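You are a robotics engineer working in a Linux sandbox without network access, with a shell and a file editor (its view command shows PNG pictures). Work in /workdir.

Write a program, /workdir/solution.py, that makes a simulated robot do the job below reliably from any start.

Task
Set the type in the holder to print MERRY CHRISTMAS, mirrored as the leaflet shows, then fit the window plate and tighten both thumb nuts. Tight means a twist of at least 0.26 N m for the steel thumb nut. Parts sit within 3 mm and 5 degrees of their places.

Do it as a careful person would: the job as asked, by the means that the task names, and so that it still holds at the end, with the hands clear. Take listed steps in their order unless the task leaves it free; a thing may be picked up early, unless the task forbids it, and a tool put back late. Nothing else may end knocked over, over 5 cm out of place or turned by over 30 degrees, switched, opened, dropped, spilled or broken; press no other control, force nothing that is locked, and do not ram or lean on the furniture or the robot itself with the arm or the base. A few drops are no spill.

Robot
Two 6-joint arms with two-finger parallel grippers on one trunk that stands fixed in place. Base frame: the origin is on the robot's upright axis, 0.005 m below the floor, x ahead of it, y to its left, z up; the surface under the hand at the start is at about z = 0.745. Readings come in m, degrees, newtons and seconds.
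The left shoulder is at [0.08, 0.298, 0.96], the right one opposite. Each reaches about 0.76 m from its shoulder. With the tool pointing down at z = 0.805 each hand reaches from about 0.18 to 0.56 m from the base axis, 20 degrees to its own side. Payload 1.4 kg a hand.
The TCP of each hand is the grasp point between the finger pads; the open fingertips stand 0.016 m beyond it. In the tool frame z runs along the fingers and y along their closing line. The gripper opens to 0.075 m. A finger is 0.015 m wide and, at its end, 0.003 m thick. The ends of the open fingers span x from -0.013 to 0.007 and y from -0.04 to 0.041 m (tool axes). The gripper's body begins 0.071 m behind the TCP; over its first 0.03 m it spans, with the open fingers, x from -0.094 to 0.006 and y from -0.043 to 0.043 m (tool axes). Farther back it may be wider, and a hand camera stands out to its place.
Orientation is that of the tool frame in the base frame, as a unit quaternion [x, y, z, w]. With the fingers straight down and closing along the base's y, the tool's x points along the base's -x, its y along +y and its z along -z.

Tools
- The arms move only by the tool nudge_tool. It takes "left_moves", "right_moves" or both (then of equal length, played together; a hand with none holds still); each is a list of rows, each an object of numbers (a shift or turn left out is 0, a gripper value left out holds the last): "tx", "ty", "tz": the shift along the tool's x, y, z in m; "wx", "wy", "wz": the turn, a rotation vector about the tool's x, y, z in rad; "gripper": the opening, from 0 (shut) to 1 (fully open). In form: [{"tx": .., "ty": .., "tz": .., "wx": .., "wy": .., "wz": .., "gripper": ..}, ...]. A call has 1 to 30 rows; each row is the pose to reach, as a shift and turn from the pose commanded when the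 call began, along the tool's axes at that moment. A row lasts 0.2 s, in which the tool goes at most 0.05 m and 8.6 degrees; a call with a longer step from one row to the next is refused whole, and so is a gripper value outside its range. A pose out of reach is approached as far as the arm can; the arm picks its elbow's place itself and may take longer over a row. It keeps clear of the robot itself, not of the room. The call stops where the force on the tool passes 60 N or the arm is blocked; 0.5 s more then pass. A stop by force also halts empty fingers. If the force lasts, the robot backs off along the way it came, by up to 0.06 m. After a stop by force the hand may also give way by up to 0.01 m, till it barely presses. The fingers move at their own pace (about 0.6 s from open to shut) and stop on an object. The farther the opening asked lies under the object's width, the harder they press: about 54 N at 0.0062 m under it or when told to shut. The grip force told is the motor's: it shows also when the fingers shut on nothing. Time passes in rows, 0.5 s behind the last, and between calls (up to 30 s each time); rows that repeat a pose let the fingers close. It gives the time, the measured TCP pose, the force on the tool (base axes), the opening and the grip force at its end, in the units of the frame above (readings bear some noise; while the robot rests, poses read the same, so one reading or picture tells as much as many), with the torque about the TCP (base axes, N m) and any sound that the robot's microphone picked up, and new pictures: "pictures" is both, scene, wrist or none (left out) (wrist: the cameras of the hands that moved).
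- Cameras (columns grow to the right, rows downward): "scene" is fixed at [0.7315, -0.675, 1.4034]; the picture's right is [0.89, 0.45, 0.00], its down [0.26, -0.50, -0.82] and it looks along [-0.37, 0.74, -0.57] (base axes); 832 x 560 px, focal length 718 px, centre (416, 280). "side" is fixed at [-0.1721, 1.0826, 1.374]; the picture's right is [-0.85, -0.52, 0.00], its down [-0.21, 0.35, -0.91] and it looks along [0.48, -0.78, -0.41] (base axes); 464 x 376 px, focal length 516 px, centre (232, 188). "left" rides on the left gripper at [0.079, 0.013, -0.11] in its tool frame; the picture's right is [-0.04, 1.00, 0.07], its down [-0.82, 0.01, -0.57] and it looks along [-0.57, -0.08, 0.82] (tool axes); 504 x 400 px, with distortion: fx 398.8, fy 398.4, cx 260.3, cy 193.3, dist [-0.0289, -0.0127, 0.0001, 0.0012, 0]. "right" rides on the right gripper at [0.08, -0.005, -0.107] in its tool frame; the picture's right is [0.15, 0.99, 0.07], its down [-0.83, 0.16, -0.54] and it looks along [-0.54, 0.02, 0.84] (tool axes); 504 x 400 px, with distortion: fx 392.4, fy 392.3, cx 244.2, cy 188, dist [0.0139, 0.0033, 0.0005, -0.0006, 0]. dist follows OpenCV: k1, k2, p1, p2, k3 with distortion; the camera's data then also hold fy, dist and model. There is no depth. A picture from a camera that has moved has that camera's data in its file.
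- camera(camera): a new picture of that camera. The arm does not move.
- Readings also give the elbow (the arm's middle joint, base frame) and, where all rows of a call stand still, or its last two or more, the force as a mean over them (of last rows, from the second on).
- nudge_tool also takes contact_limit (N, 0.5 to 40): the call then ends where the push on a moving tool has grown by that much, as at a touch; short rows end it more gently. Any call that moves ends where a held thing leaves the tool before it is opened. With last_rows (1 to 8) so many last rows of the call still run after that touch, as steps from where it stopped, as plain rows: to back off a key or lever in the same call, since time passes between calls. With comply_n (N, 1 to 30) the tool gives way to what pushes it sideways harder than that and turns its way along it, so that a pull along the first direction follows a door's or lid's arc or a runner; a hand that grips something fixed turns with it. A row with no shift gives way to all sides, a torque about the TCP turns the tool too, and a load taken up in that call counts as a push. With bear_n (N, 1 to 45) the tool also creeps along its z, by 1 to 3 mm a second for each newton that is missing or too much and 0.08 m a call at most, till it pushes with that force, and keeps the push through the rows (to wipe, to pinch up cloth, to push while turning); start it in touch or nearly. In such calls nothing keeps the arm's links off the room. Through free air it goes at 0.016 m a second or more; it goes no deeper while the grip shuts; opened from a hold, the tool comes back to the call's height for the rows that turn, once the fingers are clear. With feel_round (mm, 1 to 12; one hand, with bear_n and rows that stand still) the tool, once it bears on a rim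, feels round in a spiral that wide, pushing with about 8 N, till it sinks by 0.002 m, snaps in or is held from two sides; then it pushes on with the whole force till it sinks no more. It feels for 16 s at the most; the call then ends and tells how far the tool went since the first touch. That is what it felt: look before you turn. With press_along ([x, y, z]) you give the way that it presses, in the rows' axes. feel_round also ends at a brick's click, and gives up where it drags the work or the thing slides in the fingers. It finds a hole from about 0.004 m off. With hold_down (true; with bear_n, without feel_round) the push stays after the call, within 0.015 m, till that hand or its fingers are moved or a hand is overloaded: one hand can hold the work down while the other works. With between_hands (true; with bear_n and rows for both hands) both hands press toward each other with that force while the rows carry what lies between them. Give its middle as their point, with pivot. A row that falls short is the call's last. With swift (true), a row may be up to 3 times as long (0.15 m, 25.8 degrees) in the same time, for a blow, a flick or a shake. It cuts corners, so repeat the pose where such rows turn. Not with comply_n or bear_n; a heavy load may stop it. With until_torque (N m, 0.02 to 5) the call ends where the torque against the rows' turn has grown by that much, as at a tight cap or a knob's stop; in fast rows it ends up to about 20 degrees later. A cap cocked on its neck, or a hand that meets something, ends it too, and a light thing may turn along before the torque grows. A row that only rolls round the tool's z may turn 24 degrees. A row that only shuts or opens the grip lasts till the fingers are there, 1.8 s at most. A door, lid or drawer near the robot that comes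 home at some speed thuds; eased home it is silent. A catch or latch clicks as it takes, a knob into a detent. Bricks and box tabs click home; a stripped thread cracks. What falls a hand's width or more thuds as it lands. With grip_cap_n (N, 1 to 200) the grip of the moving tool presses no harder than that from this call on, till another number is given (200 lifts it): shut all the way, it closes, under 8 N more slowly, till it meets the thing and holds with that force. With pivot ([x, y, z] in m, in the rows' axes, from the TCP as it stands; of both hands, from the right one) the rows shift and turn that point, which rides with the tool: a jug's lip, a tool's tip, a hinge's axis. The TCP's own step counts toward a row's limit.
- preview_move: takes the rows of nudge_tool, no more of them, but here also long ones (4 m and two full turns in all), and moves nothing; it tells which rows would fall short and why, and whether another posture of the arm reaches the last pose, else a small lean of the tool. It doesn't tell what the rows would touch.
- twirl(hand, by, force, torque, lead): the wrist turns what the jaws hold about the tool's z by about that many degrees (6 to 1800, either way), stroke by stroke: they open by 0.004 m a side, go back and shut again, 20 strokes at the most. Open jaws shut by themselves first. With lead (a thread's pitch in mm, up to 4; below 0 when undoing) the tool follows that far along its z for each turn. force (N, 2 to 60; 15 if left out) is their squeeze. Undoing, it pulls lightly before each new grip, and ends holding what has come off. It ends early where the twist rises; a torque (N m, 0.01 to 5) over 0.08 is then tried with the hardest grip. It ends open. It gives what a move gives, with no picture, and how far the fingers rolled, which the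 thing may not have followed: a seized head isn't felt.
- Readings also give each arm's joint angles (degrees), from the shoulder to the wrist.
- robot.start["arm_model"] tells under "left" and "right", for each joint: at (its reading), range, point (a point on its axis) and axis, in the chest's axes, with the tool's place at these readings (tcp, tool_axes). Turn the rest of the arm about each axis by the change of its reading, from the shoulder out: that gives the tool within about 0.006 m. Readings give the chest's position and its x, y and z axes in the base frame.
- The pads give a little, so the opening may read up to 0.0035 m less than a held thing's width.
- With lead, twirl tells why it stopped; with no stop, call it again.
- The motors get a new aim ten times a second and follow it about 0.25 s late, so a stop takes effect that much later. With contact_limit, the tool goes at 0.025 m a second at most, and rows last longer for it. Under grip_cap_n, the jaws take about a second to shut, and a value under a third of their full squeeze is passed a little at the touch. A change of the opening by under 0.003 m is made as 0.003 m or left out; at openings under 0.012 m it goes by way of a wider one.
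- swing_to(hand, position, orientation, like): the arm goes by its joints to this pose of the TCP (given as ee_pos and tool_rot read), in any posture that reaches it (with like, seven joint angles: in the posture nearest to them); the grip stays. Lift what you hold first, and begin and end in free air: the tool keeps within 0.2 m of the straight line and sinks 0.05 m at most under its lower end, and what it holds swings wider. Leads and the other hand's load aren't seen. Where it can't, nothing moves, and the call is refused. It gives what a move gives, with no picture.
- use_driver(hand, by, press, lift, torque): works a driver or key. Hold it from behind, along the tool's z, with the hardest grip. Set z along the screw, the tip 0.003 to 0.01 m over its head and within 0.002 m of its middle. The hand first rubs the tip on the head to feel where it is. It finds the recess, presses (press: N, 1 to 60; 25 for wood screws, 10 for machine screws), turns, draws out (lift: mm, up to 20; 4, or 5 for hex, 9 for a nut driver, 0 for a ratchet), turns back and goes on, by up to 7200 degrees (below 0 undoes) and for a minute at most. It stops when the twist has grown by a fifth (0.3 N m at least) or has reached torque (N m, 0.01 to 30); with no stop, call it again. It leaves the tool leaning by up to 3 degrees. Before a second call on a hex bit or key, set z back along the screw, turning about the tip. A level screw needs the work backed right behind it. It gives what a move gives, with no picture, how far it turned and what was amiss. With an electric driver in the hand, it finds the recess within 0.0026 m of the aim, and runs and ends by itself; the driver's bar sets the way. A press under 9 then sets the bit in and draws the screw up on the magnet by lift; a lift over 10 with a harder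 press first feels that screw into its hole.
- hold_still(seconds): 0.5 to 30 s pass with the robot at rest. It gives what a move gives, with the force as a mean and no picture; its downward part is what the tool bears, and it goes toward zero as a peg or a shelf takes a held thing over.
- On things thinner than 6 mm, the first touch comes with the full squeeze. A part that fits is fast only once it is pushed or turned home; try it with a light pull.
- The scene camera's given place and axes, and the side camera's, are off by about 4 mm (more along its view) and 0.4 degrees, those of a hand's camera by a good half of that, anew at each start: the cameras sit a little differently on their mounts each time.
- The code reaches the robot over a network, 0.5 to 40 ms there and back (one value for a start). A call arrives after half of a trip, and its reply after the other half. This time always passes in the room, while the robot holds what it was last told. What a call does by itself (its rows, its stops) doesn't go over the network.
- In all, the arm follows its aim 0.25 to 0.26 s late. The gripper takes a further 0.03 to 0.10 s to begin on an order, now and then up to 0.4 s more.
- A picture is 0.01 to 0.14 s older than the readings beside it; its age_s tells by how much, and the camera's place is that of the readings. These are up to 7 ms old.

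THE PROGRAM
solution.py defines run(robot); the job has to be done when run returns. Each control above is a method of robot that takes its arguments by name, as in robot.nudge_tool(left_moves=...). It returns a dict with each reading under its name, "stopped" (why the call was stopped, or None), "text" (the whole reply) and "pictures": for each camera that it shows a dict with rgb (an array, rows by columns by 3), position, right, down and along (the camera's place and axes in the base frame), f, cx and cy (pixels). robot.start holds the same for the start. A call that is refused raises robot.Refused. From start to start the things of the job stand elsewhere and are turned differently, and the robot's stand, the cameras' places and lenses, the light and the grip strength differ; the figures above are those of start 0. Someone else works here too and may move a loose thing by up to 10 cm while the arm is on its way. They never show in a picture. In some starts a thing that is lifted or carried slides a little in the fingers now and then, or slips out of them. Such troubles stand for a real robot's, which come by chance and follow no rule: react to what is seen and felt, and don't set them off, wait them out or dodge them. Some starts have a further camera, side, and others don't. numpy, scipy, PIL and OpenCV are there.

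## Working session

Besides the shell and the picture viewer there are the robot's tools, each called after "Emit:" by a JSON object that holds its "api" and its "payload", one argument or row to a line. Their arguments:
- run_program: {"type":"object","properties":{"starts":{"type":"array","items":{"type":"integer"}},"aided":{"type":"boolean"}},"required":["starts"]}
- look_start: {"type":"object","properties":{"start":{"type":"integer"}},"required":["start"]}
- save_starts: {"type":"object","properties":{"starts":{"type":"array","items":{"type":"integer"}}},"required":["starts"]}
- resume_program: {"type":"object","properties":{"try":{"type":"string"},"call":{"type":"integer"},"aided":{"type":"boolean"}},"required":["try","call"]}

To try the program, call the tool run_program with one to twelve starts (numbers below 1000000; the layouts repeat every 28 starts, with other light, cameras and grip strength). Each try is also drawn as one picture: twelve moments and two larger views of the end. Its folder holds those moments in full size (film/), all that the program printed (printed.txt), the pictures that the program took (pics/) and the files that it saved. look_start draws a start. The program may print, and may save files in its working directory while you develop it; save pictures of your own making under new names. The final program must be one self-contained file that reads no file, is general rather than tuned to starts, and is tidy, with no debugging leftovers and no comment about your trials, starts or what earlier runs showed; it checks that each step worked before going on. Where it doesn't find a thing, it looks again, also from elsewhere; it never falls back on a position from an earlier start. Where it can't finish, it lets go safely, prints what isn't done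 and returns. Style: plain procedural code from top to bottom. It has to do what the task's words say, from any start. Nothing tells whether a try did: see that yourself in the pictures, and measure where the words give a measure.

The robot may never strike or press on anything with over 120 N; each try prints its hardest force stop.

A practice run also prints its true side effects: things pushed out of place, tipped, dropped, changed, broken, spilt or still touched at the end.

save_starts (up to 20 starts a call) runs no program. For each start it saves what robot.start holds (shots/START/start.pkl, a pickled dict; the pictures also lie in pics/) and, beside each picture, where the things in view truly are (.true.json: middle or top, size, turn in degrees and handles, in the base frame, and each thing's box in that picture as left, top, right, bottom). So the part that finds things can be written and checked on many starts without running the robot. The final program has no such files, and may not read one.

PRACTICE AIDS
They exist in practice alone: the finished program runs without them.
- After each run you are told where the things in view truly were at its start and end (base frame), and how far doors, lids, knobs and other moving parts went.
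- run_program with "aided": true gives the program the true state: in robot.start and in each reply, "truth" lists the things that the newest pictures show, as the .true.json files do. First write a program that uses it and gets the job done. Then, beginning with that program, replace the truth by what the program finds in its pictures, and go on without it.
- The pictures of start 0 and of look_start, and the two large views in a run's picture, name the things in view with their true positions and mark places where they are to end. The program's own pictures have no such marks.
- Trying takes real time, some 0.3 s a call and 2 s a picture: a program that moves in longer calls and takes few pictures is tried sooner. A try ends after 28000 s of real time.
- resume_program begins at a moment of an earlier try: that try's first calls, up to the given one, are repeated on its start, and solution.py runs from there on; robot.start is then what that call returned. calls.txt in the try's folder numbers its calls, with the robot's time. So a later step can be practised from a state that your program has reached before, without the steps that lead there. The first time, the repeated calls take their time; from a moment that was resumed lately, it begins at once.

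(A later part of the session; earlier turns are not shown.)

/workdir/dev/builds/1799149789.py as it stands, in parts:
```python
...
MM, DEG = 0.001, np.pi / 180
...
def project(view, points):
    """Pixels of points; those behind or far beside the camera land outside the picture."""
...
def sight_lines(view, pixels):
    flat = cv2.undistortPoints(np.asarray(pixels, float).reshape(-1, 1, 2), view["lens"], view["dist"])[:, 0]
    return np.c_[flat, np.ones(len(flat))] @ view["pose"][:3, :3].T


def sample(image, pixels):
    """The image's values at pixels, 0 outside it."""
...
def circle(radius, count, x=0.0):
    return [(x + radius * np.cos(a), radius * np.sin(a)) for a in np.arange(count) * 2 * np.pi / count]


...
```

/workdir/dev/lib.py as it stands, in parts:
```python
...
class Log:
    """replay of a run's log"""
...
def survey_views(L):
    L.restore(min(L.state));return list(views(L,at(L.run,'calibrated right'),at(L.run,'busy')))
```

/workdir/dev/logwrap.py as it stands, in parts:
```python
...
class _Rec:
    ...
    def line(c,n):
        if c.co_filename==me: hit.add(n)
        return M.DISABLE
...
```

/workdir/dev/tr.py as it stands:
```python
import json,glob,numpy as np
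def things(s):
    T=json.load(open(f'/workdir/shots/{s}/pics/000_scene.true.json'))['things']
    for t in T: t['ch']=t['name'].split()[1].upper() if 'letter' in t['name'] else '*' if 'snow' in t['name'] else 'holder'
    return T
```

```bash
cd /workdir; cat src/d_vision.py
```

```text
# ---------------------------------------------------------------- pictures

def optics_of(picture):
    lens = [[picture["f"], 0, picture["cx"] - 0.5], [0, picture.get("fy", picture["f"]), picture["cy"] - 0.5], [0, 0, 1]]
    return {"lens": np.array(lens), "dist": np.array(picture.get("dist", np.zeros(5)), float),
            "free": np.pad(np.ones(np.subtract(picture["rgb"].shape[:2], 6), np.uint8), 3)}


def view_of(picture, pose):
    """A picture with its lens, its place and its brightness slopes (in 64ths)."""
    rgb = picture["rgb"].astype(np.float32)
    soft = cv2.GaussianBlur(rgb, (0, 0), 0.8)
    gain = 80 / np.sqrt(cv2.blur(rgb.mean(2), (21, 21)) + 10)[..., None]
    return dict(optics_of(picture), pose=pose, rgb=np.uint8(cv2.GaussianBlur(rgb, (0, 0), 0.5) + 0.5),
                du=np.int16(cv2.Sobel(soft, -1, 1, 0) * gain), dv=np.int16(cv2.Sobel(soft, -1, 0, 1) * gain))


def blot(mask, pixels):
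    outline = cv2.convexHull(pixels.round().astype(np.int32))
    cv2.fillConvexPoly(mask, outline, 0)
    cv2.polylines(mask, [outline], True, 0, 9)


def past_fingers(hand, width):
    """The part of a hand's picture that the hand itself leaves free."""
    view = dict(arms[hand]["optics"], pose=arms[hand]["camera"])
    free = view["free"].copy()
    for points in fingers(width) + [CORNERS * [0.05, 0.06, 0.01] - [0.043, 0, 0.079]]:
        blot(free, project(view, points))
    return free


def look(hand):
    arm = arms[hand]
    view = view_of(world["robot"].camera(camera=hand)["pictures"][hand], tool(hand) @ arm["camera"])
    return dict(view, free=past_fingers(hand, arm["width"]), hand=hand, links=arm["links"])


def project(view, points):
    """Pixels of points; those behind or far beside the camera land outside the picture."""
    local = (points - view["pose"][:3, 3]) @ view["pose"][:3, :3]
    depth = np.maximum(local[..., 2], 1e-4)
    x, y = np.clip(local[..., 0] / depth, -1.1, 1.1), np.clip(local[..., 1] / depth, -1.1, 1.1)
    k1, k2, p1, p2, _ = view["dist"]
    r2 = x * x + y * y
    bulge = 1 + r2 * (k1 + k2 * r2)
    x, y = x * bulge + 2 * p1 * x * y + p2 * (r2 + 2 * x * x), y * bulge + p1 * (r2 + 2 * y * y) + 2 * p2 * x * y
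    lens = view["lens"]
    return np.stack([x * lens[0, 0] + lens[0, 2], y * lens[1, 1] + lens[1, 2]], -1)


def sight_lines(view, pixels):
    flat = cv2.undistortPoints(np.asarray(pixels, float).reshape(-1, 1, 2), view["lens"], view["dist"])[:, 0]
    return np.c_[flat, np.ones(len(flat))] @ view["pose"][:3, :3].T


def sample(image, pixels):
    """The image's values at pixels, 0 outside it."""
    flat = pixels.reshape(-1, 2).astype(np.float32)
    padded = np.zeros((len(flat) // 1024 + 1, 1024, 2), np.float32)
    padded.reshape(-1, 2)[:len(flat)] = flat
    values = cv2.remap(image, padded, None, cv2.INTER_LINEAR).reshape((-1,) + image.shape[2:])
    return np.float32(values[:len(flat)]).reshape(pixels.shape[:-1] + image.shape[2:])


def redness(rgb):
    """Above 0 for wood, well below 0 for the mat."""
    red, green = np.float32(rgb[..., 0]), np.float32(rgb[..., 1])
    return (red - green) / (red + green + 10)


def level_grid(low, high, z, step):
    """Points of a level plane: x grows with the row, y with the column."""
    x, y = np.meshgrid(np.arange(low[0], high[0], step), np.arange(low[1], high[1], step), indexing="ij")
    return np.stack([x, y, np.full_like(x, z)], -1)


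def behind(eye, points, boxes, slack=0.2 * MM):
    """Which points are hidden from the eye by boxes (pairs of corners), all in one frame."""
    pace = (1 / (points - eye + 1e-12)).T
    a, b = (boxes[:, 0] + slack - eye)[..., None] * pace, (boxes[:, 1] - slack - eye)[..., None] * pace
    enter, leave = np.minimum(a, b).max(1), np.maximum(a, b).min(1)
    return ((enter < leave) & (enter < 1) & (leave > 0)).any(0)


def in_sight(view, shape, pose, covers=()):
    """The edge points of a shape at pose that the view shows. covers: (boxes, pose) of things in the way."""
    eye = view["pose"][:3, 3]
    own_eye, edges = apply(inv(pose), eye), shape["edges"]
    towards = own_eye - edges[:, :3]
    facing = (towards * edges[:, 6:9]).sum(1) >= 0.17 * norm(towards, axis=1) * norm(edges[:, 6:9], axis=1)
    edges = edges[facing & (sample(view["free"], project(view, apply(pose, edges[:, :3]))) > 0.99)]
    edges = edges[~behind(own_eye, edges[:, :3], shape["boxes"])]
    for boxes, place in covers:
        back = inv(place)
        edges = edges[~behind(apply(back, eye), apply(back @ pose, edges[:, :3]), boxes, -0.7 * MM)]
    return edges


def edge_pixels(view, edges, pose):
    """Points, pixels and pixel normals (to the darker side, if one is known) of edge points."""
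    points = apply(pose, edges[:, :3])
    pixels = project(view, points)
    along = project(view, points + 1e-4 * edges[:, 3:6] @ pose[:3, :3].T) - pixels
    return points, pixels, along[:, ::-1] * [-1, 1] / (norm(along, axis=1)[:, None] + 1e-12)


def edge_strength(view, pixels, normals, signed):
    """How strong an edge runs through each pixel across its normal."""
    du, dv = sample(view["du"], pixels) / 64, sample(view["dv"], pixels) / 64
    nu, nv = normals[..., :1].astype(np.float32), normals[..., 1:].astype(np.float32)
    across, along = du * nu + dv * nv, du * nv - dv * nu
    size = np.sqrt(np.einsum("...k,...k", across, across) / 2.5)
    return np.where(signed, -across[..., 0], size), np.sqrt(np.einsum("...k,...k", along, along) / 2.5)


def edge_merit(view, pixels, normals, signed):
    across, along = edge_strength(view, pixels, normals, signed)
    clear = np.maximum(across - 1.5 * along - 0.4, 0)
    return clear / (clear + 1.5)


def merits(views, shape, pose, shifts, covers=()):
    """How well (0 to 1) the shape's edges are borne out at the pose moved by each of the shifts."""
    total, count = np.zeros(len(shifts)), 0.1 * len(shape["edges"])
    for view in views:
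        edges = in_sight(view, shape, pose, covers)
        if len(edges):
            points, _, normals = edge_pixels(view, edges, pose)
            pixels = project(view, points + shifts[:, None])
            total += edge_merit(view, pixels, normals, edges[:, 6:9].any(1)).sum(1)
            count += len(edges)
    return total / count


def merit(views, shape, pose, covers=()):
    return merits(views, shape, pose, np.zeros((1, 3)), covers)[0]


def edge_matches(view, edges, pose, reach):
    """Points and normals of edge points, the picture's edge nearest to each, and the weight of that match."""
    points, pixels, normals = edge_pixels(view, edges, pose)
    steps = np.arange(-reach - 0.5, reach + 0.6, 0.5)
    line = pixels[:, None] + steps[:, None] * normals[:, None]
    across, along = edge_strength(view, line, normals[:, None], edges[:, 6:9].any(1)[:, None])
    left, middle, right = across[:, :-2], across[:, 1:-1], across[:, 2:]
    clear = np.maximum(middle - along[:, 1:-1] - 0.4, 0) * ((middle >= left) & (middle > right))
    best = (np.sqrt(clear) * np.exp(-(steps[1:-1] / reach) ** 2)).argmax(1)
    left, middle, right, clear = (a[np.arange(len(best)), best] for a in (left, middle, right, clear))
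    found = steps[best + 1] + 0.25 * np.clip((right - left) / np.maximum(2 * middle - left - right, 1e-6), -1, 1)
    return points, normals, pixels + found[:, None] * normals, clear / (clear + 2.5)


def fit(views, shape, pose, spread, reaches=(4, 2.5, 1.5), covers=(), axes=np.eye(3), prior=None):
    """Refine a pose on the edges in the views. spread: how far it may be off, in shift and turn about axes.

    Gives the pose and the information matrix that the pictures alone lend it."""
    prior = pose if prior is None else prior
    frame = np.kron(np.eye(2), axes)
    firmness = frame @ np.diag(1 / np.square(spread)) @ frame.T
    information = np.zeros((6, 6))
    for reach in reaches:
        seen = [(view, in_sight(view, shape, pose, covers)) for view in views]
        matches = [(view, edges[:, :3]) + edge_matches(view, edges, pose, reach)[1:] for view, edges in seen if len(edges)]
        for _ in range(3):
            information, pull = np.zeros((6, 6)), firmness @ offset(prior, pose)
            for view, own, normals, found, weight in matches:
                points = apply(pose, own)
                pixels = project(view, points + 1e-5 * np.eye(4, 3)[:, None])
                slope = ((pixels[:3] - pixels[3]) * normals).sum(2).T / 1e-5
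                slope = np.c_[slope, np.cross(points - pose[:3, 3], slope)]
                miss = ((found - pixels[3]) * normals).sum(1)
                trust = weight / (1 + (miss / (0.4 * reach)) ** 2) / 0.7 ** 2
                information += (slope * trust[:, None]).T @ slope
                pull += slope.T @ (trust * miss)
            pose = displaced(pose, np.linalg.solve(information + firmness, pull))
    return pose, information


def edge_line(start, end, step, face=(0, 0, 0)):
    """Edge points: place, direction and, where the face to its left is the brighter one, that face's normal."""
    start, end = np.array(start, float), np.array(end, float)
    length = norm(end - start) + 1e-9
    count = max(1, round(length / step))
    places = start + (np.arange(count)[:, None] + 0.5) / count * (end - start)
    return np.c_[places, np.tile(np.r_[(end - start) / length, face], (count, 1))]


def edge_loop(corners, z, step, face=(0, 0, 0)):
    return np.vstack([edge_line((*a, z), (*b, z), step, face) for a, b in zip(corners, corners[1:] + corners[:1])])


def rectangle(half_x, half_y, y=0.0):
    return [(-half_x, y - half_y), (half_x, y - half_y), (half_x, y + half_y), (-half_x, y + half_y)]


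def circle(radius, count, x=0.0):
    return [(x + radius * np.cos(a), radius * np.sin(a)) for a in np.arange(count) * 2 * np.pi / count]


def box(half_x, half_y, bottom, top, x=0.0, y=0.0):
    return np.array([[x - half_x, y - half_y, bottom], [x + half_x, y + half_y, top]])


def shape_of(edges, boxes, unit):
    boxes = np.array(boxes) * unit
    corners = np.vstack([(low + high) / 2 + CORNERS * (high - low) / 2 for low, high in boxes])
    middle = (corners.min(0) + corners.max(0)) / 2
    return {"edges": np.vstack(edges) * np.r_[[unit] * 3, [1] * 6], "boxes": boxes, "corners": corners, "middle": middle,
            "radius": norm(corners - middle, axis=1).max()}


def square_shifts(reach, step):
    line = np.arange(-round(reach / step), round(reach / step) + 1) * step
    return np.array([(x, y, 0) for x in line for y in line])
```

```bash
cd /workdir; cat src/i_plan.py src/j_handle.py
```

```text
# ---------------------------------------------------------------- choosing grips and places

def leaflet_room(points):
    """How far points are from the leaflet, which leans away behind the mat."""
    along, across, up = np.moveaxis(apply(inv(world["mat"]), points), -1, 0)
    left, right, foot = world["leaflet"]
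    before = (foot - across) * np.sin(68 * DEG) + (up + MAT_TOP - TABLE_TOP) * np.cos(68 * DEG)
    return np.max([before, left - along, along - right], axis=0)


def clearance(points, ignored=()):
    """How near (up to 0.02 m) the points come to the leaflet or to a thing that is not ignored."""
    room, points = min(leaflet_room(points).min(), 0.02), points[points[:, 2] < MAT_TOP + 0.07]
    for thing in world["things"]:
        near = points[norm(points - middle_of(thing), axis=1) < thing["shape"]["radius"] + 0.02]
        if len(near) and not any(thing is other for other in ignored):
            room = min(room, box_distances(near, thing).min())
    return room


def hand_room(hand, pose, width, ignored=()):
    """The hand's clearance at a pose. The fingers' ends may come down to the floor, the rest of it nearly."""
    points = hand_places(hand, pose, width)
    upper = points[norm(points - apply(pose, TIP), axis=1) > 0.06]
    height = (upper[:, 2] - floor_at(upper)).min()
    return min(clearance(points, ignored), height + 0.006) if height > -0.002 else -1


def strain(hand, poses):
    """How awkward tool poses are for the arm: 0 when easy, infinite when out of reach or too near the robot."""
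    q, room = readings_for(hand, poses, 1)
    cost = np.maximum(1 - room / (15 * DEG), 0) + np.maximum(-q[..., 2] - 40 * DEG, 0) + (q[..., 5] / (150 * DEG)) ** 2
    body = body_room(hand, q)
    free = (room > 1.5 * DEG) & (body > 0.008) & (poses[..., 1, 3] * SIDE[hand] > -0.2)
    return np.where(free, cost + np.maximum(1 - body / 0.04, 0), np.inf)


def grip_pose(point, closing, pitch, twist=0.0):
    """The tool pose that closes along a direction with the fingers' ends 4 mm beyond a point."""
    ahead = np.cross(closing, UP)
    ahead = ahead / norm(ahead)
    return pose_of(point, np.c_[ahead, closing, np.cross(ahead, closing)]) @ tool_pose((0, 0, 0), twist, pitch) \
        @ shift(0, 0, 0.004 - TIP[2])


def is_lying(block):
    return block["pose"][2, 2] < 0.7


def distance_out(thing):
    """How far a thing is from the upright through the nearer shoulder."""
    return min(norm((middle_of(thing) - SHOULDER[hand])[:2]) for hand in HANDS)


def carrying_grips(thing):
    """Ways to take a block or nut: tool pose, the thing's width between the pads, and a cost.

    Far out the fingers go well past the thing, so as not to squeeze it away. At the very end of the reach they
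    lean as far as the camera lets them, stop short, or close on a slant."""
    pose, unit, nut, grips = thing["pose"], world["unit"], thing["kind"] == "nut", []
    leans = [(pitch * DEG, 0, 0) for pitch in range(-50, 51, 5)]
    if distance_out(thing) > 0.65:
        shorts, slants = ((-0.003, 0), [0]) if nut else ((-0.003, 0, 0.003, 0.006), (0, -16 * DEG, 16 * DEG))
        leans += itertools.product(np.array([46, 49, 52, 54, 56, 57]) * DEG, shorts, slants)
    if nut:
        ways = [(spin(2, yaw * DEG)[:3, 1], 0, 2 * NUT_RADIUS) for yaw in range(0, 360, 6)]
    else:
        ways = [(side * pose[:3, axis], twist * DEG, width + 13 * abs(np.sin(twist * DEG)))
                for axis, width in ((0, 17), (1, 24 if is_lying(thing) else 18.8)) if abs(pose[2, axis]) < 0.6
                for side in (1, -1) for twist in range(-48, 49, 12)]
        ways += [(side * pose[:3, 2], twist * DEG, 33) for side in (1, -1) for twist in range(-42, 43, 12) if is_lying(thing)]
    for pitch, short, slant in leans:
        if nut:
            point, back = apply(pose, (0, 0, 0.0055 + 0.004 * abs(np.sin(pitch)))), short - 0.003 * np.sin(pitch)
        else:
            up, back = (0, 1.6 * short) if is_lying(thing) else (max(short, 0), short)
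            point = apply(pose, (0, 0, 16 * unit)) + [0, 0, 0.002 + up]
        for closing, twist, width in ways:
            ahead, askew = np.cross(closing, UP), abs(closing @ (pose[:3, 2] if nut else UP))
            grips.append((shift(*-back * ahead) @ grip_pose(point, turn(ahead * slant) @ closing, pitch, twist),
                          (width + 5 * abs(slant)) * unit,
                          0.7 * abs(pitch) + 6 * abs(twist) + 3 * askew + 500 * short + 9 * abs(slant)))
    return grips


def setting_grips(block):
    """Grips on the upper part of a block's front and back; the fingers lean so that they flare alike to both sides."""
    pose, unit = block["pose"], world["unit"]
    return [(pose @ grip_pose((-side * 0.0013, 0, 24.5 * unit), (0, side, 0), pitch * DEG), 18.8 * unit, abs(pitch - 20) / 8)
            for side in (1, -1) for pitch in (20, 15, 25)]


def squared(hold):
    """How a block sits in the hand once the pads have centred it and turned it parallel to themselves."""
    axis = np.abs(hold[1, :3]).argmax()
    normal = hold[:3, axis] * np.sign(hold[1, axis])
    hinge = np.cross(normal, (0, 1, 0))
    axes = turn(hinge * np.arccos(min(normal[1], 1)) / (norm(hinge) + 1e-9)) @ hold[:3, :3]
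    middle = np.array([0, 0, 14 * world["unit"]])
    return pose_of(apply(hold, middle) * [1, 0, 1] - axes @ middle, axes)


def failures_at(pose):
    """How often a grip like this one has failed."""
    return sum(norm((failed - pose)[:3, 3]) < 0.02 and norm((failed - pose)[:3, :3]) < 0.3 for failed in world["failed"])


def reachable_grips(grips, hands):
    """Those of the grips that a hand can get to, the best first: cost, hand, tool pose and width."""
    options = []
    for hand in hands if grips else ():
        for (pose, width, cost), awkward in zip(grips, strain(hand, np.array([one[0] for one in grips]))):
            if np.isfinite(awkward):
                options.append((cost + awkward + 2 * failures_at(pose), hand, pose, width))
    return sorted(options, key=lambda option: option[0])


def plan_move(thing, grips, goals, costs=0.0, hands=HANDS, ignored=()):
    """The best of the grips with which a hand can bring the thing to one of the goal poses, or None."""
    best, ignored, effort = {"cost": np.inf}, [thing, *ignored], 0
    for cost, hand, pose, width in reachable_grips(grips, hands) if len(goals) else ():
        if cost >= best["cost"] or effort > 40:
            break
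        room = hand_room(hand, pose, width + GAPE, ignored)
        cost += max(0.008 - room, 0) * 500
        if room < -0.002 or cost >= best["cost"]:
            continue
        hold = inv(pose) @ thing["pose"]
        tools = goals @ inv(squared(hold) if thing["kind"] == "block" else hold)
        total, effort = cost + costs + strain(hand, tools) + 4 * np.maximum(tools[:, 2, 2] + 0.72, 0), effort + 1
        total[lowest(hand, tools, width + GAPE) < floor_at(goals[:, :3, 3]) - 0.003] = np.inf
        for k in np.argsort(total)[:60]:
            if total[k] < best["cost"] and hand_room(hand, tools[k], width + GAPE, ignored + seated_things()) > 0.004:
                best = {"hand": hand, "grip": inv(hold), "width": width, "cost": total[k], "goal": goals[k]}
    return best if "goal" in best else None


def free_spots(thing, count=10):
    """Level places with room around them, in easy reach of a hand, and a cost for each."""
    grid = level_grid((0.26, -0.5), (0.52, 0.501), 0, 0.02).reshape(-1, 3)
    grid[:, 2] = floor_at(grid)
    across = apply(inv(world["mat"]), grid)[:, 1]
    grid = grid[(np.abs(off_mat(grid)) > 0.026) & (across > -world["mat size"][1] - 0.17) & in_work_area(grid)]
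    others = [other for other in world["things"] + world["reserved"] if other is not thing]
    room = np.min([box_distances(grid + [0, 0, 0.008], other) for other in others], axis=0)
    spots, costs = [], []
    for hand in HANDS:
        radius = norm((grid - SHOULDER[hand])[:, :2], axis=1)
        cost = np.maximum(0.07 - room, 0) * 60 + np.maximum(np.abs(radius - 0.33) - 0.07, 0) * 8 + 100 * (room < 0.035)
        for _ in range(count):
            spots.append(grid[cost.argmin()])
            costs.append(cost.min())
            cost[norm(grid - spots[-1], axis=1) < 0.05] = np.inf
    return np.array(spots), np.array(costs)


def spot_poses(thing, attitude):
    """Poses of a thing on the free spots, in an attitude that is turned any way about the upright; and their costs."""
    spots, costs = free_spots(thing)
    turned = [resting(thing["shape"], spin(2, yaw * DEG) @ attitude, np.zeros(3), 0) for yaw in range(0, 360, 20)]
    return (shift(*spots.T)[:, None] @ np.array(turned)).reshape(-1, 4, 4), np.repeat(costs, len(turned))


def handy_poses(thing, attitude, grips):
    """Those poses on free spots at which a hand can use its one of the grips; and their costs."""
    poses, costs = spot_poses(thing, attitude)
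    ease = np.full(len(poses), np.inf)
    for hand, (pose, width, _) in grips:
        tools = poses @ inv(thing["pose"]) @ pose
        for k, cost in enumerate(strain(hand, tools)):
            if cost < ease[k] and hand_room(hand, tools[k], width + GAPE, [thing]) > 0.006:
                ease[k] = cost
    costs = costs + 2 * ease
    return poses[costs < 50], costs[costs < 50]


# ---------------------------------------------------------------- taking and putting down

# One picture of a nut tells neither how far away it is nor how it is turned.
NUT_SPREAD = (0.003, 0.003, 0.0002, 0.002, 0.002, 0.002)


def sight_axes(view, thing):
    """Axes whose z runs from the camera to a thing."""
    line = middle_of(thing) - view["pose"][:3, 3]
    across = np.cross(line, view["pose"][:3, 1])
    axes = np.c_[across, np.cross(line, across), line]
    return axes / norm(axes, axis=0)


def refit(view, thing, spread, reach, axes=np.eye(3), turns=(np.eye(4),)):
    """Find a thing in one view near where it should be. Gives its merit and pose."""
    shape = nut_outline(view, thing) if thing["kind"] == "nut" else whole_shape(thing)
    pose, covers = thing["pose"], covers_for(thing)
    sparse = dict(shape, edges=shape["edges"][::1 + len(shape["edges"]) // 400])
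    shifts, trials = square_shifts(reach, 0.001) @ sight_axes(view, thing).T, []
    for start in shift(*middle_of(thing)) @ turns @ shift(*-middle_of(thing)) @ pose:
        start = shift(*shifts[merits([view], sparse, start, shifts, covers).argmax()]) @ start
        found = fit([view], shape, start, spread, (4, 2.5, 1.5), covers, axes, pose)[0]
        trials.append((merit([view], shape, found, covers), found))
    return max(trials, key=lambda trial: trial[0])


def glide(hand, goal, pace=0.008, width=None):
    """Move in a straight line, by so much in a row."""
    start = tool(hand)
    step = offset(goal, start)
    rows = 2 + int(norm(step * np.repeat((1, 0.12), 3)) / pace)
    shares = np.sin(np.linspace(0, np.pi / 2, rows + 1)[1:]) ** 1.5
    path = readings_for(hand, np.array([displaced(start, step * share) for share in shares]))[0]
    return follow(hand, np.clip(path, *JOINT_RANGE), width)


def above(pose, height):
    return shift(0, 0, height) @ pose


def held_pose(hand):
    return tool(hand) @ arms[hand]["hold"]


def see_held(hand):
    """Measure how the held thing sits in the hand. Gives the view, or None if the thing is not made out.

    It counts as having turned between the pads only if that fits clearly better."""
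    arm, thing, pose = arms[hand], arms[hand]["held"], tool(hand)
    if not thing:
        return None
    view, thing["pose"] = look(hand), held_pose(hand)
    nut, step = thing["kind"] == "nut", (8 if thing["kind"] == "block" else 2) * DEG
    score, found = refit(view, thing, NUT_SPREAD if nut else (0.003, 0.002, 0.003, 0.02, 0.03, 0.02), 0.01, pose[:3, :3])
    for steps in () if nut else ((0, -1, 1), (-2, 2, -3.5, 3.5)):
        turns = [pose_of(np.zeros(3), turn(pose[:3, 1] * count * step)) for count in steps]
        turned = refit(view, thing, (0.003, 0.002, 0.003, 0.02, 0.1 * steps[-1], 0.02), 0.01, pose[:3, :3], turns)
        score, found = turned if turned[0] > score + 0.05 else (score, found)
        if score > 0.42:
            break
    dbg("  held", score, offset(inv(pose) @ found, arm["hold"]) / np.repeat((MM, DEG), 3))
    if score < (0.25 if thing["kind"] == "plate" else 0.33):
        return None
    thing["pose"], arm["hold"] = found, inv(pose) @ found
    return view


def relocate(thing, pose):
    """Note a thing's new pose; what sits in the holder goes with it."""
    thing["pose"] = pose
    for other in seated_things() if thing is world["holder"] else ():
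        other["pose"] = pose @ other["seat"]


def confirm(view, thing, reach=0.01, level=False):
    """Tell whether the view shows a resting thing about where it should be, and note where exactly.

    level: its height and tilt are known already."""
    small = thing["kind"] in ("block", "nut")
    spread = np.array((0.003, 0.003, 0.002, 0.02, 0.02, 0.1) if small else (0.005, 0.005, 0.001, 0.005, 0.005, 0.05))
    spread[2:5] *= 0.01 if level else 1
    if thing["kind"] == "nut":
        score, pose = refit(view, thing, NUT_SPREAD, reach, sight_axes(view, thing))
    else:
        score, pose = refit(view, thing, spread, reach, turns=spin(2, np.array([0, -1, 1]) * (8 if small else 2) * DEG))
    dbg("  confirm", thing["kind"], score, offset(pose, thing["pose"]) / np.repeat((MM, DEG), 3))
    least = {"block": 0.38, "nut": 0.34}.get(thing["kind"], 0.3)
    seen = score > least and not (thing["sign"] and proof(view, dict(thing, pose=pose)) < -0.85)
    if seen:
        relocate(thing, pose)
    return seen


def close_on(thing, plan, force=25):
    """Grip a thing as planned, after a last look at it. Tells whether that worked; if not, the hand is clear again."""
    hand, arm = plan["hand"], arms[plan["hand"]]
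    travel(hand, above(thing["pose"] @ plan["grip"], 0.04), FULL_OPENING)
    if not confirm(look(hand), thing):
        world["failed"].append(thing["pose"] @ plan["grip"])
        return False
    flat = thing["kind"] == "plate" and thing["pose"][2, 3] < MAT_TOP + 0.005
    pose, slack = above(thing["pose"] @ plan["grip"], 0.002 * flat), np.array([0.001, 0.0014, 2 * DEG, 1.5 * DEG])
    glide(hand, above(pose, 0.024), width=plan["width"] + GAPE)
    glide(hand, pose)
    if not steer(hand, pose, slack, tries=2):
        steer(hand, pose, slack * (2, 1.2, 2, 2), tries=3, touching=True)
    if flat:
        press(hand, 2.5)
    dbg("  before closing", arm["q"] / DEG, thing["kind"] in ("nut", "block") and pose[2, 2] > -0.85 and (lambda r: (r[0], offset(r[1], thing["pose"])[:3] / MM))((lambda v: refit(v, thing, NUT_SPREAD, 0.008, sight_axes(v, thing)))(look(hand))))
    hold = inv(tool(hand)) @ thing["pose"]
    arm["hold"] = squared(hold) if thing["kind"] == "block" else hold
    if distance_out(thing) > 0.65:
        grip(hand, 0, 6)
    width = grip(hand, 0, force)
    dbg("  gripped", width / MM, plan["width"] / MM)
    if 0.3 * plan["width"] < width < plan["width"] + 0.002:
        return True
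    world["failed"].append(pose)
    let_go(hand, max(GAPE, plan["width"] + GAPE - width))
    return False


def let_go(hand, gape=GAPE):
    pose, arms[hand]["held"] = tool(hand), None
    grip(hand, arms[hand]["width"] + gape)
    glide(hand, above(pose, 0.045), 0.012)


def take(thing, plan):
    """Pick a thing up as planned. Tells whether the hand then holds it."""
    hand = plan["hand"]
    dbg("TAKE", thing["kind"], thing["sign"], middle_of(thing) / MM, hand, plan["cost"], "to", plan["goal"][:3, 3] / MM, "lean", np.arccos(-(thing["pose"] @ plan["grip"])[2, 2].clip(-1, 1)) / DEG)
    work_with(hand)
    if not close_on(thing, plan, 200 if thing["kind"] == "plate" else 25):
        return False
    arms[hand]["held"] = thing
    glide(hand, above(tool(hand), 0.045), 0.012)
    if not arms[hand]["held"]:
        world["failed"].append(thing["pose"] @ plan["grip"])
    return bool(arms[hand]["held"])


def carry(hand, goal):
    """Carry the held thing to a pose in the air. Tells whether it is still in the hand."""
    thing = arms[hand]["held"]
    if thing:
        travel(hand, goal @ inv(arms[hand]["hold"]))
        thing["pose"] = held_pose(hand)
    return bool(arms[hand]["held"])


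def put_down(hand, goal):
    """Set the held thing down. Tells whether it is then seen there."""
    thing = arms[hand]["held"]
    if not carry(hand, above(goal, 0.03)):
        return False
    see_held(hand)
    glide(hand, above(goal, -0.001) @ inv(arms[hand]["hold"]), 0.006)
    let_go(hand)
    if goal[2, 2] > 0.9 or thing["kind"] == "nut":
        foot = apply(goal, thing["shape"]["corners"])[:, 2].min()
        goal = shift(*goal[:2, 3], foot) @ spin(2, heading(goal))
    thing["pose"] = goal
    return confirm(look(hand), thing)


def over_holder(hand):
    """The held thing's pose in the holder's frame."""
    return inv(world["holder"]["pose"]) @ held_pose(hand)


def tool_for(hand, seat):
    """The tool pose that gives the held thing this pose in the holder's frame."""
    return world["holder"]["pose"] @ seat @ inv(arms[hand]["hold"])


def line_up(hand, seat, slack, point=(0, 0, 0), **options):
    """Steer the held thing to a pose in the holder's frame; the slack holds for a point of the thing."""
    return steer(hand, tool_for(hand, seat), slack, apply(arms[hand]["hold"], point), **options)


def sinks(hand, seat, point=(0, 0, 0)):
    """Lower the held thing gently to a pose in the holder's frame. Tells whether its point gets that low."""
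    glide(hand, tool_for(hand, seat), 0.003)
    miss = apply(over_holder(hand), point) - apply(seat, point)
    dbg("  sinks", miss / MM)
    return miss[2] < 0.0023 and bool(arms[hand]["held"])


def rise_to(hand, height, point=(0, 0, 0)):
    """Lift the held thing straight up till its point is so high above the holder."""
    glide(hand, above(tool(hand), height - apply(over_holder(hand), point)[2]), 0.006)
```

```bash
cd /workdir; cat src/k_arrange.py src/l_type.py
```

```text
# ---------------------------------------------------------------- bringing things within easy reach

def ready_poses(thing):
    """Poses on free spots from which a thing can go straight to its place in the holder, and their costs."""
    if thing["kind"] == "plate":
        return plate_stages(thing)
    if thing["kind"] == "nut":
        return handy_poses(thing, np.eye(4), [(hand, upright_grips(thing)[0]) for hand in HANDS if not nut_of(hand)])
    return handy_poses(thing, np.eye(4), zip(HANDS, setting_grips(thing)[::3]))


def laid_flat(block):
    """The attitude of a block on the side that it leans to."""
    sides = [spin(1, 90 * DEG), spin(1, -90 * DEG), spin(0, 98 * DEG), spin(0, -98 * DEG)]
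    return max(sides, key=lambda side: side[2, :3] @ block["pose"][2, :3])


def plan_ready(thing, ignored=()):
    """A move that makes a thing ready. What lies or leans is stood up by the wrist, or first laid where that can be done."""
    if thing["kind"] == "plate":
        grips = bar_grips(thing) + corner_grips(thing)
        return plan_move(thing, grips, *ready_poses(thing), ignored=[*ignored, *beneath_plate()])
    grips, (goals, costs), level = carrying_grips(thing), ready_poses(thing), thing["pose"][2, 2]
    if thing["kind"] == "nut" or not is_lying(thing):
        attitude = laid_flat(thing) if thing["kind"] == "block" and level < 0.87 else thing["pose"]
        others, dearer = spot_poses(thing, attitude)
        return plan_move(thing, grips, np.vstack([goals, others]), np.r_[costs, dearer + 4], ignored=ignored)
    alignment = np.array([-pose[:3, 2] @ thing["pose"][:3, 2] for pose, _, _ in grips])
    axis, corners = np.abs(thing["pose"][2, :2]).argmin(), thing["shape"]["corners"]
    angles = np.array([0, 1, -1, 2, -2]) * (11, 8)[axis] * DEG
    tilts = [above(tilt, -apply(tilt, corners)[:, 2].min()) for tilt in spin(axis, angles)]
    plan = plan_move(thing, [one for one, along in zip(grips, alignment) if along > 0.4 and one[2] < 2.5],
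                     np.vstack([goals @ tilt for tilt in tilts]), (costs + 3 * np.abs(angles)[:, None]).ravel(),
                     ignored=ignored)
    steep = sorted((one for one, along in zip(grips, alignment) if along > 0.62), key=lambda one: one[2])[:3]
    goals, costs = handy_poses(thing, laid_flat(thing), itertools.product(HANDS, steep))
    return plan or plan_move(thing, grips, goals, costs, ignored=ignored)


def shunt(thing, plan):
    """Move a thing to a free spot and make sure how it lies afterwards."""
    there = take(thing, plan) and put_down(plan["hand"], plan["goal"])
    if not there or thing["kind"] == "block" and not thing["sign"] and not is_lying(thing):
        find_again(thing)
    mark("shunted")


def rake(thing):
    """Lay the shut fingers, turned on their side, over a thing at the end of the reach and draw it nearer."""
    hand = min(HANDS, key=lambda hand: norm(middle_of(thing) - SHOULDER[hand]))
    outward = (middle_of(thing) - SHOULDER[hand]) * [1, 1, 0] / distance_out(thing)
    yaw, top = np.arctan2(outward[1], outward[0]), apply(thing["pose"], thing["shape"]["corners"])[:, 2].max()
    point, back = np.r_[middle_of(thing)[:2], top] + 0.018 * outward, shift(*-0.035 * outward)
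    grips = [(tool_pose(point, yaw + aside * DEG, pitch * DEG) @ spin(2, roll * DEG) @ shift(*-TIP), 0,
              abs(aside) / 20 + pitch / 8)
             for aside in (-20, -10, 0, 10, 20) for pitch in range(41, 68, 2) for roll in (-100, -85, -65, 65, 85, 100)]
    pose = next((pose for _, _, pose, _ in reachable_grips(grips, [hand]) if readings_for(hand, pose)[1] > 8 * DEG
                 and min(hand_room(hand, one, 0, [thing]) for one in (pose, back @ pose)) > 0.002), None)
    if pose is None:
        return False
    own = inv(thing["pose"]) @ pose
    dbg("RAKE", thing["kind"], middle_of(thing) / MM, readings_for(hand, pose)[0] / DEG)
    world["failed"].append(pose)
    work_with(hand)
    travel(hand, above(pose, 0.05), FULL_OPENING)
    if confirm(look(hand), thing):
        grip(hand, 0)
        glide(hand, thing["pose"] @ own, 0.006)
        path = readings_for(hand, np.linspace(tool(hand), back @ tool(hand), 8))[0]
        load = -4 * jacobian(hand, path[0], TIP)[2] / STIFFNESS
        follow(hand, np.vstack([np.linspace(path[0], path[0] + load, 5), path + load]))
        glide(hand, above(tool(hand), 0.05))
    find_again(thing)
    return True


def make_ready(things):
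    """Do one move toward making one of the things ready, if need be by taking away what hems it in."""
    for thing in things:
        plan = plan_ready(thing)
        cost = plan["cost"] if plan else np.inf
        others = [one for one in loose_things() + loose_things(["plate"]) if one is not thing]
        freer = cost > 2 and plan_ready(thing, others)
        if freer and freer["cost"] < cost - 1.5:
            points = hand_places(freer["hand"], thing["pose"] @ freer["grip"], freer["width"] + GAPE)
            for other in others:
                move = box_distances(points, other).min() < 0.006 and plan_ready(other)
                if move and move["cost"] < cost:
                    thing, plan, cost = other, move, move["cost"]
        stuck = not plan or failures_near(middle_of(thing)) % 4 == 3
        if stuck and thing["kind"] != "plate" and distance_out(thing) > 0.6 and rake(thing):
            return True
        if plan:
            shunt(thing, plan)
            return True
    return False


def stud_place(side, height):
    return np.array([side * STUD_X, 0, height]) * world["unit"]


def holder_goal():
    """A pose of the holder, wholly on the mat or wholly before it, at which upright hands reach all of it."""
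    mat, edge = world["mat"], -world["mat size"][1]
    poses = []
    for across, floor in ((edge + 0.042, MAT_TOP), (edge - 0.064, TABLE_TOP)):
        pose = mat @ shift(0, across, floor - MAT_TOP + HOLDER_HEIGHT * world["unit"])
        poses.append(pose @ shift(-pose[1, 3] / pose[1, 0]))
    on_mat, before = poses
    return shift(max(0.4 - on_mat[0, 3], 0)) @ on_mat if on_mat[0, 3] < 0.43 else shift(min(0.39 - before[0, 3], 0)) @ before


def holder_way(goal):
    """Poses of the holder, two centimetres apart, from where it is to the goal."""
    start = world["holder"]["pose"]
    step = offset(goal, start)
    return [displaced(start, step * share) for share in np.linspace(0, 1, 3 + int(norm(step[:3]) / 0.02))]


def slide_holder(goal):
    """Take the holder by its studs, one in each hand, and walk it to the goal just above the mat."""
    holder, plans = world["holder"], []
    for hand in HANDS:
        stud = apply(holder["pose"], stud_place(-SIDE[hand], 11))
        grips = [(grip_pose(stud, spin(2, yaw * DEG)[:3, 1], pitch * DEG), 0.012, pitch * DEG)
                 for yaw in range(-60, 61, 15) for pitch in range(0, 56, 5)]
        plans.append(plan_move(holder, grips, goal[None], hands=[hand]))
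    if not all(plans):
        raise Unfinished("the holder is out of reach")
    work_with(HANDS[0])
    holding = [plan["hand"] for plan in plans if close_on(holder, plan, 20)]
    if len(holding) == 2:
        carrying = {hand: inv(holder["pose"]) @ tool(hand) for hand in HANDS}
        height = max(holder["pose"][2, 3], goal[2, 3]) + 0.012
        for pose in [above(pose, height - pose[2, 3]) for pose in holder_way(goal)] + [goal]:
            if all(arms[hand]["width"] > 0.002 for hand in HANDS):
                for hand in HANDS:
                    glide(hand, pose @ carrying[hand], 0.015)
                relocate(holder, pose)
    for hand in holding:
        let_go(hand)


def see_holder():
    """Look at the whole holder from above and note where it is. Gives the view."""
    holder = world["holder"]
    hand = max(HANDS, key=lambda hand: norm(offset(rest_pose(hand), tool(hand))[:3]))
    for reach in (0.12, 0.2, 0):
        for view in close_views(apply(holder["pose"], holder["shape"]["corners"]), 1, hand):
            score, pose, _ = fit_holder(view, whole_shape(holder), holder["pose"], covers_for(holder))
            if score > 0.45:
                covers = [(thing["shape"]["boxes"], pose @ thing["seat"]) for thing in seated_things()] + covers_for(holder)
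                relocate(holder, fit([view], holder["shape"], pose, np.repeat((0.001, 0.002), 3), (2.5, 1.5), covers)[0])
                return view
        if reach:
            place = holder["pose"][:2, 3]
            views = views_of_area(np.maximum(place - reach, (0.2, -0.5)), place + reach)[:5]
            poses = holder["pose"] @ spin(2, np.arange(-45, 46, 1.5) * DEG)
            shape = whole_shape(holder)
            relocate(holder, search_outline(views, dict(shape, edges=shape["edges"][::4]), poses, reach, 0.002)[0][1])
    raise Unfinished("the holder was lost from sight")


def bring_holder_near():
    """Clear a way for the holder and move it to where the hands can work on it."""
    holder, goal = world["holder"], holder_goal()
    for _ in range(30):
        if np.all(np.abs(offset(goal, holder["pose"])) < (0.025, 0.035, 0.005, 2.5 * DEG, 2.5 * DEG, 10 * DEG)):
            world["reserved"] = []
            return
        world["reserved"] = [dict(holder, pose=pose) for pose in holder_way(goal)[1:]]
        in_way = [thing for thing in loose_things() if min(
            box_distances(apply(thing["pose"], thing["shape"]["corners"]), one).min() for one in world["reserved"]) < 0.014]
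        dbg("IN WAY", [thing["sign"] for thing in in_way], goal[:3, 3])
        if not in_way:
            slide_holder(goal)
            see_holder()
            mark("slid")
        elif not make_ready(in_way):
            break
    raise Unfinished("the holder could not be brought within reach")


# ---------------------------------------------------------------- setting the type

def slot_seat(slot):
    """A slot's pose in the holder."""
    row, k = slot
    return shift(*np.array([(len(ROWS[row]) // 2 - k) * 17.5, POCKET_Y[row], -POCKET_DEPTH]) * world["unit"])


def set_blocks():
    return {thing["slot"]: thing for thing in seated_things() if thing["kind"] == "block"}


def off_slot(block):
    """How far along its row a set block is from its place."""
    return (block["seat"] - slot_seat(block["slot"]))[0, 3]


def packed(slot, side):
    """How far from its place a slot's block is when the row is pushed together toward one side (1 or -1)."""
    row, k = slot
    before = k if side > 0 else len(ROWS[row]) - 1 - k
    return side * (POCKET_ENDS[row] - (before + 0.5) * BLOCK_WIDTH) * world["unit"] - slot_seat(slot)[0, 3]


def free_stretch(slot):
    """How far from its place, to either side, a slot's block has room."""
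    (row, k), limits = slot, []
    for side in (-1, 1):
        neighbour = set_blocks().get((row, k - side))
        at_end = not 0 <= k - side < len(ROWS[row])
        limits.append(off_slot(neighbour) + side * 0.5 * world["unit"] if neighbour else
                      packed(slot, side) if at_end else side * 0.012)
    return limits


def open_slots():
    """The slots that may be filled next: each row grows from both ends, so that its play is left for the last block."""
    slots = []
    for row, text in enumerate(ROWS):
        empty = [k for k in range(len(text)) if (row, k) not in set_blocks()]
        slots += [(row, k) for k in sorted(set(empty[:1] + empty[-1:])) if k != len(text) // 2 or len(empty) == 1]
    return slots


def see_face(view, block):
    """Tell whether the view shows a set block's face near where it should be, and note where exactly."""
    holder, face = world["holder"]["pose"], dict(block["shape"], edges=top_edges(block))
    shifts = square_shifts(0.008, 0.0008) @ holder[:3, :3].T
    pose = shift(*shifts[merits([view], face, block["pose"], shifts).argmax()]) @ block["pose"]
    pose = fit([view], face, pose, (0.003, 0.003, 0.0001, 0.002, 0.002, 0.1), (2, 1.5), axes=holder[:3, :3])[0]
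    seen = proof(view, dict(block, pose=pose)) > (-0.85 if merit([view], face, pose) > 0.5 else 0.6)
    if seen:
        block.update(pose=pose, seat=inv(holder) @ pose)
    right_way = block["seat"][0, 0] > 0 or block["sign"] in EITHER_WAY
    return seen and right_way and abs((block["seat"] - slot_seat(block["slot"]))[1, 3]) < 0.0022


def inspect_type():
    """Look how each set block sits. One that a closer look does not show in its pocket either counts as loose again."""
    view = see_holder()
    for block in [block for block in set_blocks().values() if not see_face(view, block)]:
        dbg("DOUBT", block["slot"])
        views = close_views(middle_of(block), 3)
        if not any(confirm(near, world["holder"]) and see_face(near, block) for near in views) and not plate_is_laid():
            dbg("UNSEATED", block["slot"], (block["seat"] - slot_seat(block["slot"]))[:3, 3] / MM)
            del block["seat"]
            find_again(block)
    dbg("  type", *["%s %.1f %.1f %.0f;" % (b["sign"], off_slot(b) / MM, (b["seat"] - slot_seat(s))[1, 3] / MM, wrap(heading(b["seat"]), np.pi) / DEG) for s, b in sorted(set_blocks().items())])


def shift_block(block, along):
    """Ease a set block off the pocket's floor, move it to so far from its place, and square it."""
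    holder = world["holder"]
    way = spin(2, np.pi * (block["seat"][0, 0] < 0))
    change = inv(block["seat"]) @ slot_seat(block["slot"]) @ shift(along, 0, 0.0018) @ way
    plan = plan_move(block, setting_grips(block), block["pose"][None], ignored=[holder] + seated_things())
    dbg("SHIFT", block["slot"], off_slot(block) / MM, along / MM)
    if plan:
        hand = plan["hand"]
        work_with(hand)
        if close_on(block, plan):
            goal = block["pose"] @ change @ inv(arms[hand]["hold"])
            steer(hand, goal, (0.0005, 0.0009, 2 * DEG, 1 * DEG), tries=5, touching=True)
            let_go(hand, 0.008)
    inspect_type()


def plan_setting(block, slot):
    """The best move of a standing block to its slot, or None. Each hand has its own one of the two ways to grip."""
    goal, grips = world["holder"]["pose"] @ slot_seat(slot), setting_grips(block)
    ways = [(goal, HANDS), (goal @ spin(2, np.pi), HANDS[::-1])][:2 if block["sign"] in EITHER_WAY else 1]
    plans = [plan_move(block, own, pose[None], hands=[hand], ignored=seated_things())
             for pose, hands in ways for hand, own in zip(hands, (grips[:3], grips[3:])) if block["pose"][2, 2] > 0.99]
    return min(filter(None, plans), key=lambda plan: plan["cost"], default=None)


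def insert(hand, slot, bias):
    """Dip the held block's near edge into the pocket, draw it to the wall and its neighbour, and stand it down.

    bias: how far to aim off, along and across the row. Tells whether it went in; if not, it is lifted out again."""
    arm, holder, unit, seat = arms[hand], world["holder"], world["unit"], slot_seat(slot)
    block, outward, (low, high) = arm["held"], np.sign(seat[0, 3]), free_stretch(slot)
    way = spin(2, np.pi * (arm["hold"][0, 0] * SIDE[hand] > 0))
    room = min((high - low) / 2, 0.0045)
    entry = (high - room if outward > 0 else low + room) + bias[0]
    final = packed(slot, outward) + 0.0005 * outward if outward else entry

    def at(along, across, up, tilt=9 * DEG):
        leaning = shift(0, -12.5 * unit) @ spin(0, tilt) @ shift(0, 12.5 * unit)
        return seat @ shift(along, across * MM + bias[1], (up + POCKET_DEPTH) * unit) @ leaning @ way

    def go(place, sideways, height, **options):
        line_up(hand, place, (sideways * MM, height * MM, 1.5 * DEG, 0.7 * DEG), **options)

    def see_pocket():
        block["pose"] = held_pose(hand)
        confirm(look(hand), holder, 0.003)
        return (inv(seat) @ over_holder(hand))[:3, 3]

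    if norm(offset(over_holder(hand), seat)[:3]) > 0.06:
        carry(hand, holder["pose"] @ at(entry, 2.5, 34))
    view = see_held(hand)
    if not (view and confirm(view, holder)):
        return False
    go(at(entry, 2.5, 26), room / MM / 4, 1.5, tries=4)
    if sinks(hand, at(entry, 2.5, 17)) and sinks(hand, at(entry, 2.5, 4)):
        see_pocket()
        go(at(entry, 2.5, 3), 1.2, 2, tries=2, touching=True)
        for depth in (2.3, 3.4, 4.5):
            go(at(entry, 2.5, -depth), 1.5, 0.9, tries=2, touching=True)
            if over_holder(hand)[2, 3] < 0.0003:
                break
        dbg("  dipped", offset(inv(seat) @ over_holder(hand), way) / np.repeat((MM, DEG), 3))
        go(at(final, -1.3, -depth - 0.4), 0.8, 1.2, tries=2, touching=True)
        go(at(final, -1.3, -6.5), 0.5, 1, tries=1, touching=True)
        dbg("  down", offset(inv(seat) @ over_holder(hand), way) / np.repeat((MM, DEG), 3))
        glide(hand, tool_for(hand, at(final, 0, -8, 0)), 0.004)
        along, across, up = see_pocket()
        dbg("  SEATED", slot, offset(inv(seat) @ over_holder(hand), way) / np.repeat((MM, DEG), 3))
        if up < 0.003 and arm["held"]:
            block.update(slot=slot, seat=seat @ shift(along) @ way, pushes=0)
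            relocate(holder, holder["pose"])
            let_go(hand, 0.008)
            return True
    rise_to(hand, 32 * unit)
    return False


def set_aside(hand):
    """Put down what the hand holds, on a free spot. Tells whether it is then seen there."""
    thing = arms[hand]["held"]
    if not thing:
        return False
    goals, costs = plate_stages(thing) if thing["kind"] == "plate" else spot_poses(thing, held_pose(hand))
    costs = costs + strain(hand, goals @ inv(arms[hand]["hold"]))
    return put_down(hand, goals[costs.argmin()])


def set_block(block, slot, plan):
    """Take a block to its slot. If it does not go in, it is put aside and the slot is looked into."""
    hand = plan["hand"]
    if take(block, plan):
        for bias in np.array([(0, 0), (0, -1), (1.2, 1.2), (-1.2, -2)]) * MM:
            if not arms[hand]["held"] or insert(hand, slot, bias):
                break
    refused, lost = bool(arms[hand]["held"]), "seat" not in block and not set_aside(hand)
    inspect_type()
    if lost:
        find_again(block)
    if refused:
        look_closely((world["holder"]["pose"] @ slot_seat(slot))[:3, 3] + 0.012 * UP)
    mark("set")


def make_gap(slot):
    """If a slot's neighbours leave it too little room, push one of them aside. Tells whether it did."""
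    (row, k), (low, high) = slot, free_stretch(slot)
    gains = [(side * (packed(block["slot"], side) - off_slot(block)), side, block) for side in (-1, 1)
             for block in [set_blocks().get((row, k - side))] if block and block["pushes"] < 2]
    gain, side, block = max(gains, key=lambda one: one[0], default=(0, 0, None))
    if high - low < 0.0032 and gain > 0.0009:
        block["pushes"] += 1
        shift_block(block, packed(block["slot"], side) + side * 0.0005)
        return True
    return False


def true_up_type(slack):
    """Even out the rows till every block is square and within the slack of its place."""
    for _ in range(8):
        errors = {slot: max(abs(off_slot(block)) / slack, abs(wrap(heading(block["seat"]), np.pi)) / (3.5 * DEG))
                  for slot, block in set_blocks().items()}
        if open_slots() or max(errors.values()) < 1:
            return
        block = set_blocks()[max(errors, key=errors.get)]
        shift_block(block, 0.0006 * np.sign(off_slot(block)))


def set_type():
    """Fill both rows."""
    for _ in range(90):
        if not open_slots():
            true_up_type(0.0021)
        slots = open_slots()
        if not slots:
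            return
        bring_holder_near()
        if make_ready([thing for thing in loose_things() if is_over_holder(middle_of(thing))]):
            continue
        blocks = likeliest("block")
        pairs = [(block, (row, k)) for row, k in slots for block in blocks if block["sign"] == ROWS[row][k]]
        plans = [(plan_setting(block, slot), block, slot) for block, slot in pairs]
        plan, block, slot = min((one for one in plans if one[0]), key=lambda one: one[0]["cost"], default=[None] * 3)
        if plan:
            if not make_gap(slot):
                set_block(block, slot, plan)
        elif not make_ready([block for block, _ in pairs] + [block for block in blocks if not block["sign"]]):
            find_all_again()
    raise Unfinished("not every block could be set")
```

```bash
cd /workdir/dev; cat > w1.py <<'E'
from lib import *
import lib
L=Log('048_start139');V=survey_views(L)
ims=[]
for v in V:
    if v['i'] in (53,77,100):
        im=v['rgb'][...,::-1].copy();print(v['pose'][:3,3])
        for p in project(v,np.array([(0.158,y,0.853) for y in np.arange(-.43,.43,.004)])): cv2.circle(im,tuple(p.round().astype(int).tolist()),1,(0,255,0),-1)
        ims.append(im)
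cv2.imwrite('/tmp/a.png',np.hstack(ims))
E
python w1.py
```

```text
[ 0.13 -0.08  1.04]
[ 0.06 -0.09  1.01]
[0.07 0.05 1.02]
```

View /tmp/a.png

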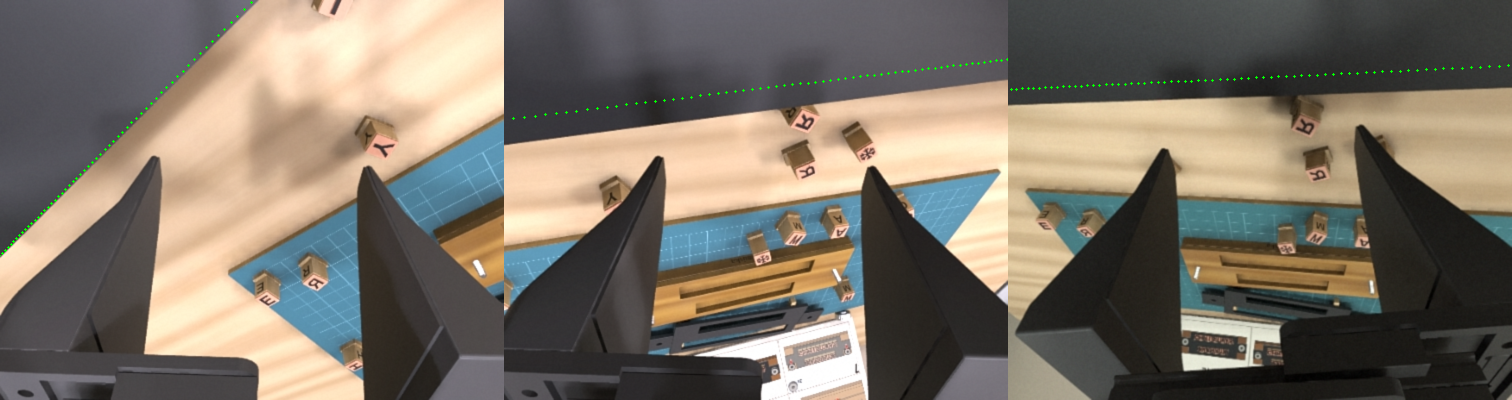

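```bash
cd /workdir/dev; cat > w1.py <<'E'
from lib import *
import lib
for run in ('048_start139','048_start84','048_start90','048_start112'):
  L=Log(run);V=survey_views(L)
  A=[];B=[]
  for v in V:
    P=project(v,np.array([(0.158,y,0.865) for y in np.arange(-.2,.2,.01)]))
    Q=project(v,np.array([(0.159,y,0.865) for y in np.arange(-.2,.2,.01)]))
    for p,q in zip(P,Q):
        n=(q-p)/(norm(q-p)+1e-9);line=p+np.arange(-30,31)[:,None]*n
        if sample(v['free'],line).min()<.99: continue
        r=sample(v['rgb'],line)[:,0];k=np.diff(r).argmax()
        if np.diff(r)[k]<20: continue
        d=sight_lines(v,(line[k]+line[k+1])/2)[0];e=v['pose'][:3,3]
        m=np.array([d[2],-d[0]]);m/=norm(m);A.append(m);B.append(m@e[[0,2]])
  x=np.linalg.lstsq(np.array(A),np.array(B),rcond=None)[0];print(len(A),x/MM,np.std(np.array(A)@x-B)/MM)
E
python w1.py
```

```text
55 [156.31 873.68] 1.021972685824658
44 [162.32 857.73] 0.1296121950616898
25 [151.11 928.37] 0.038685985025744205
42 [160.16 855.28] 0.44421392071104093
```

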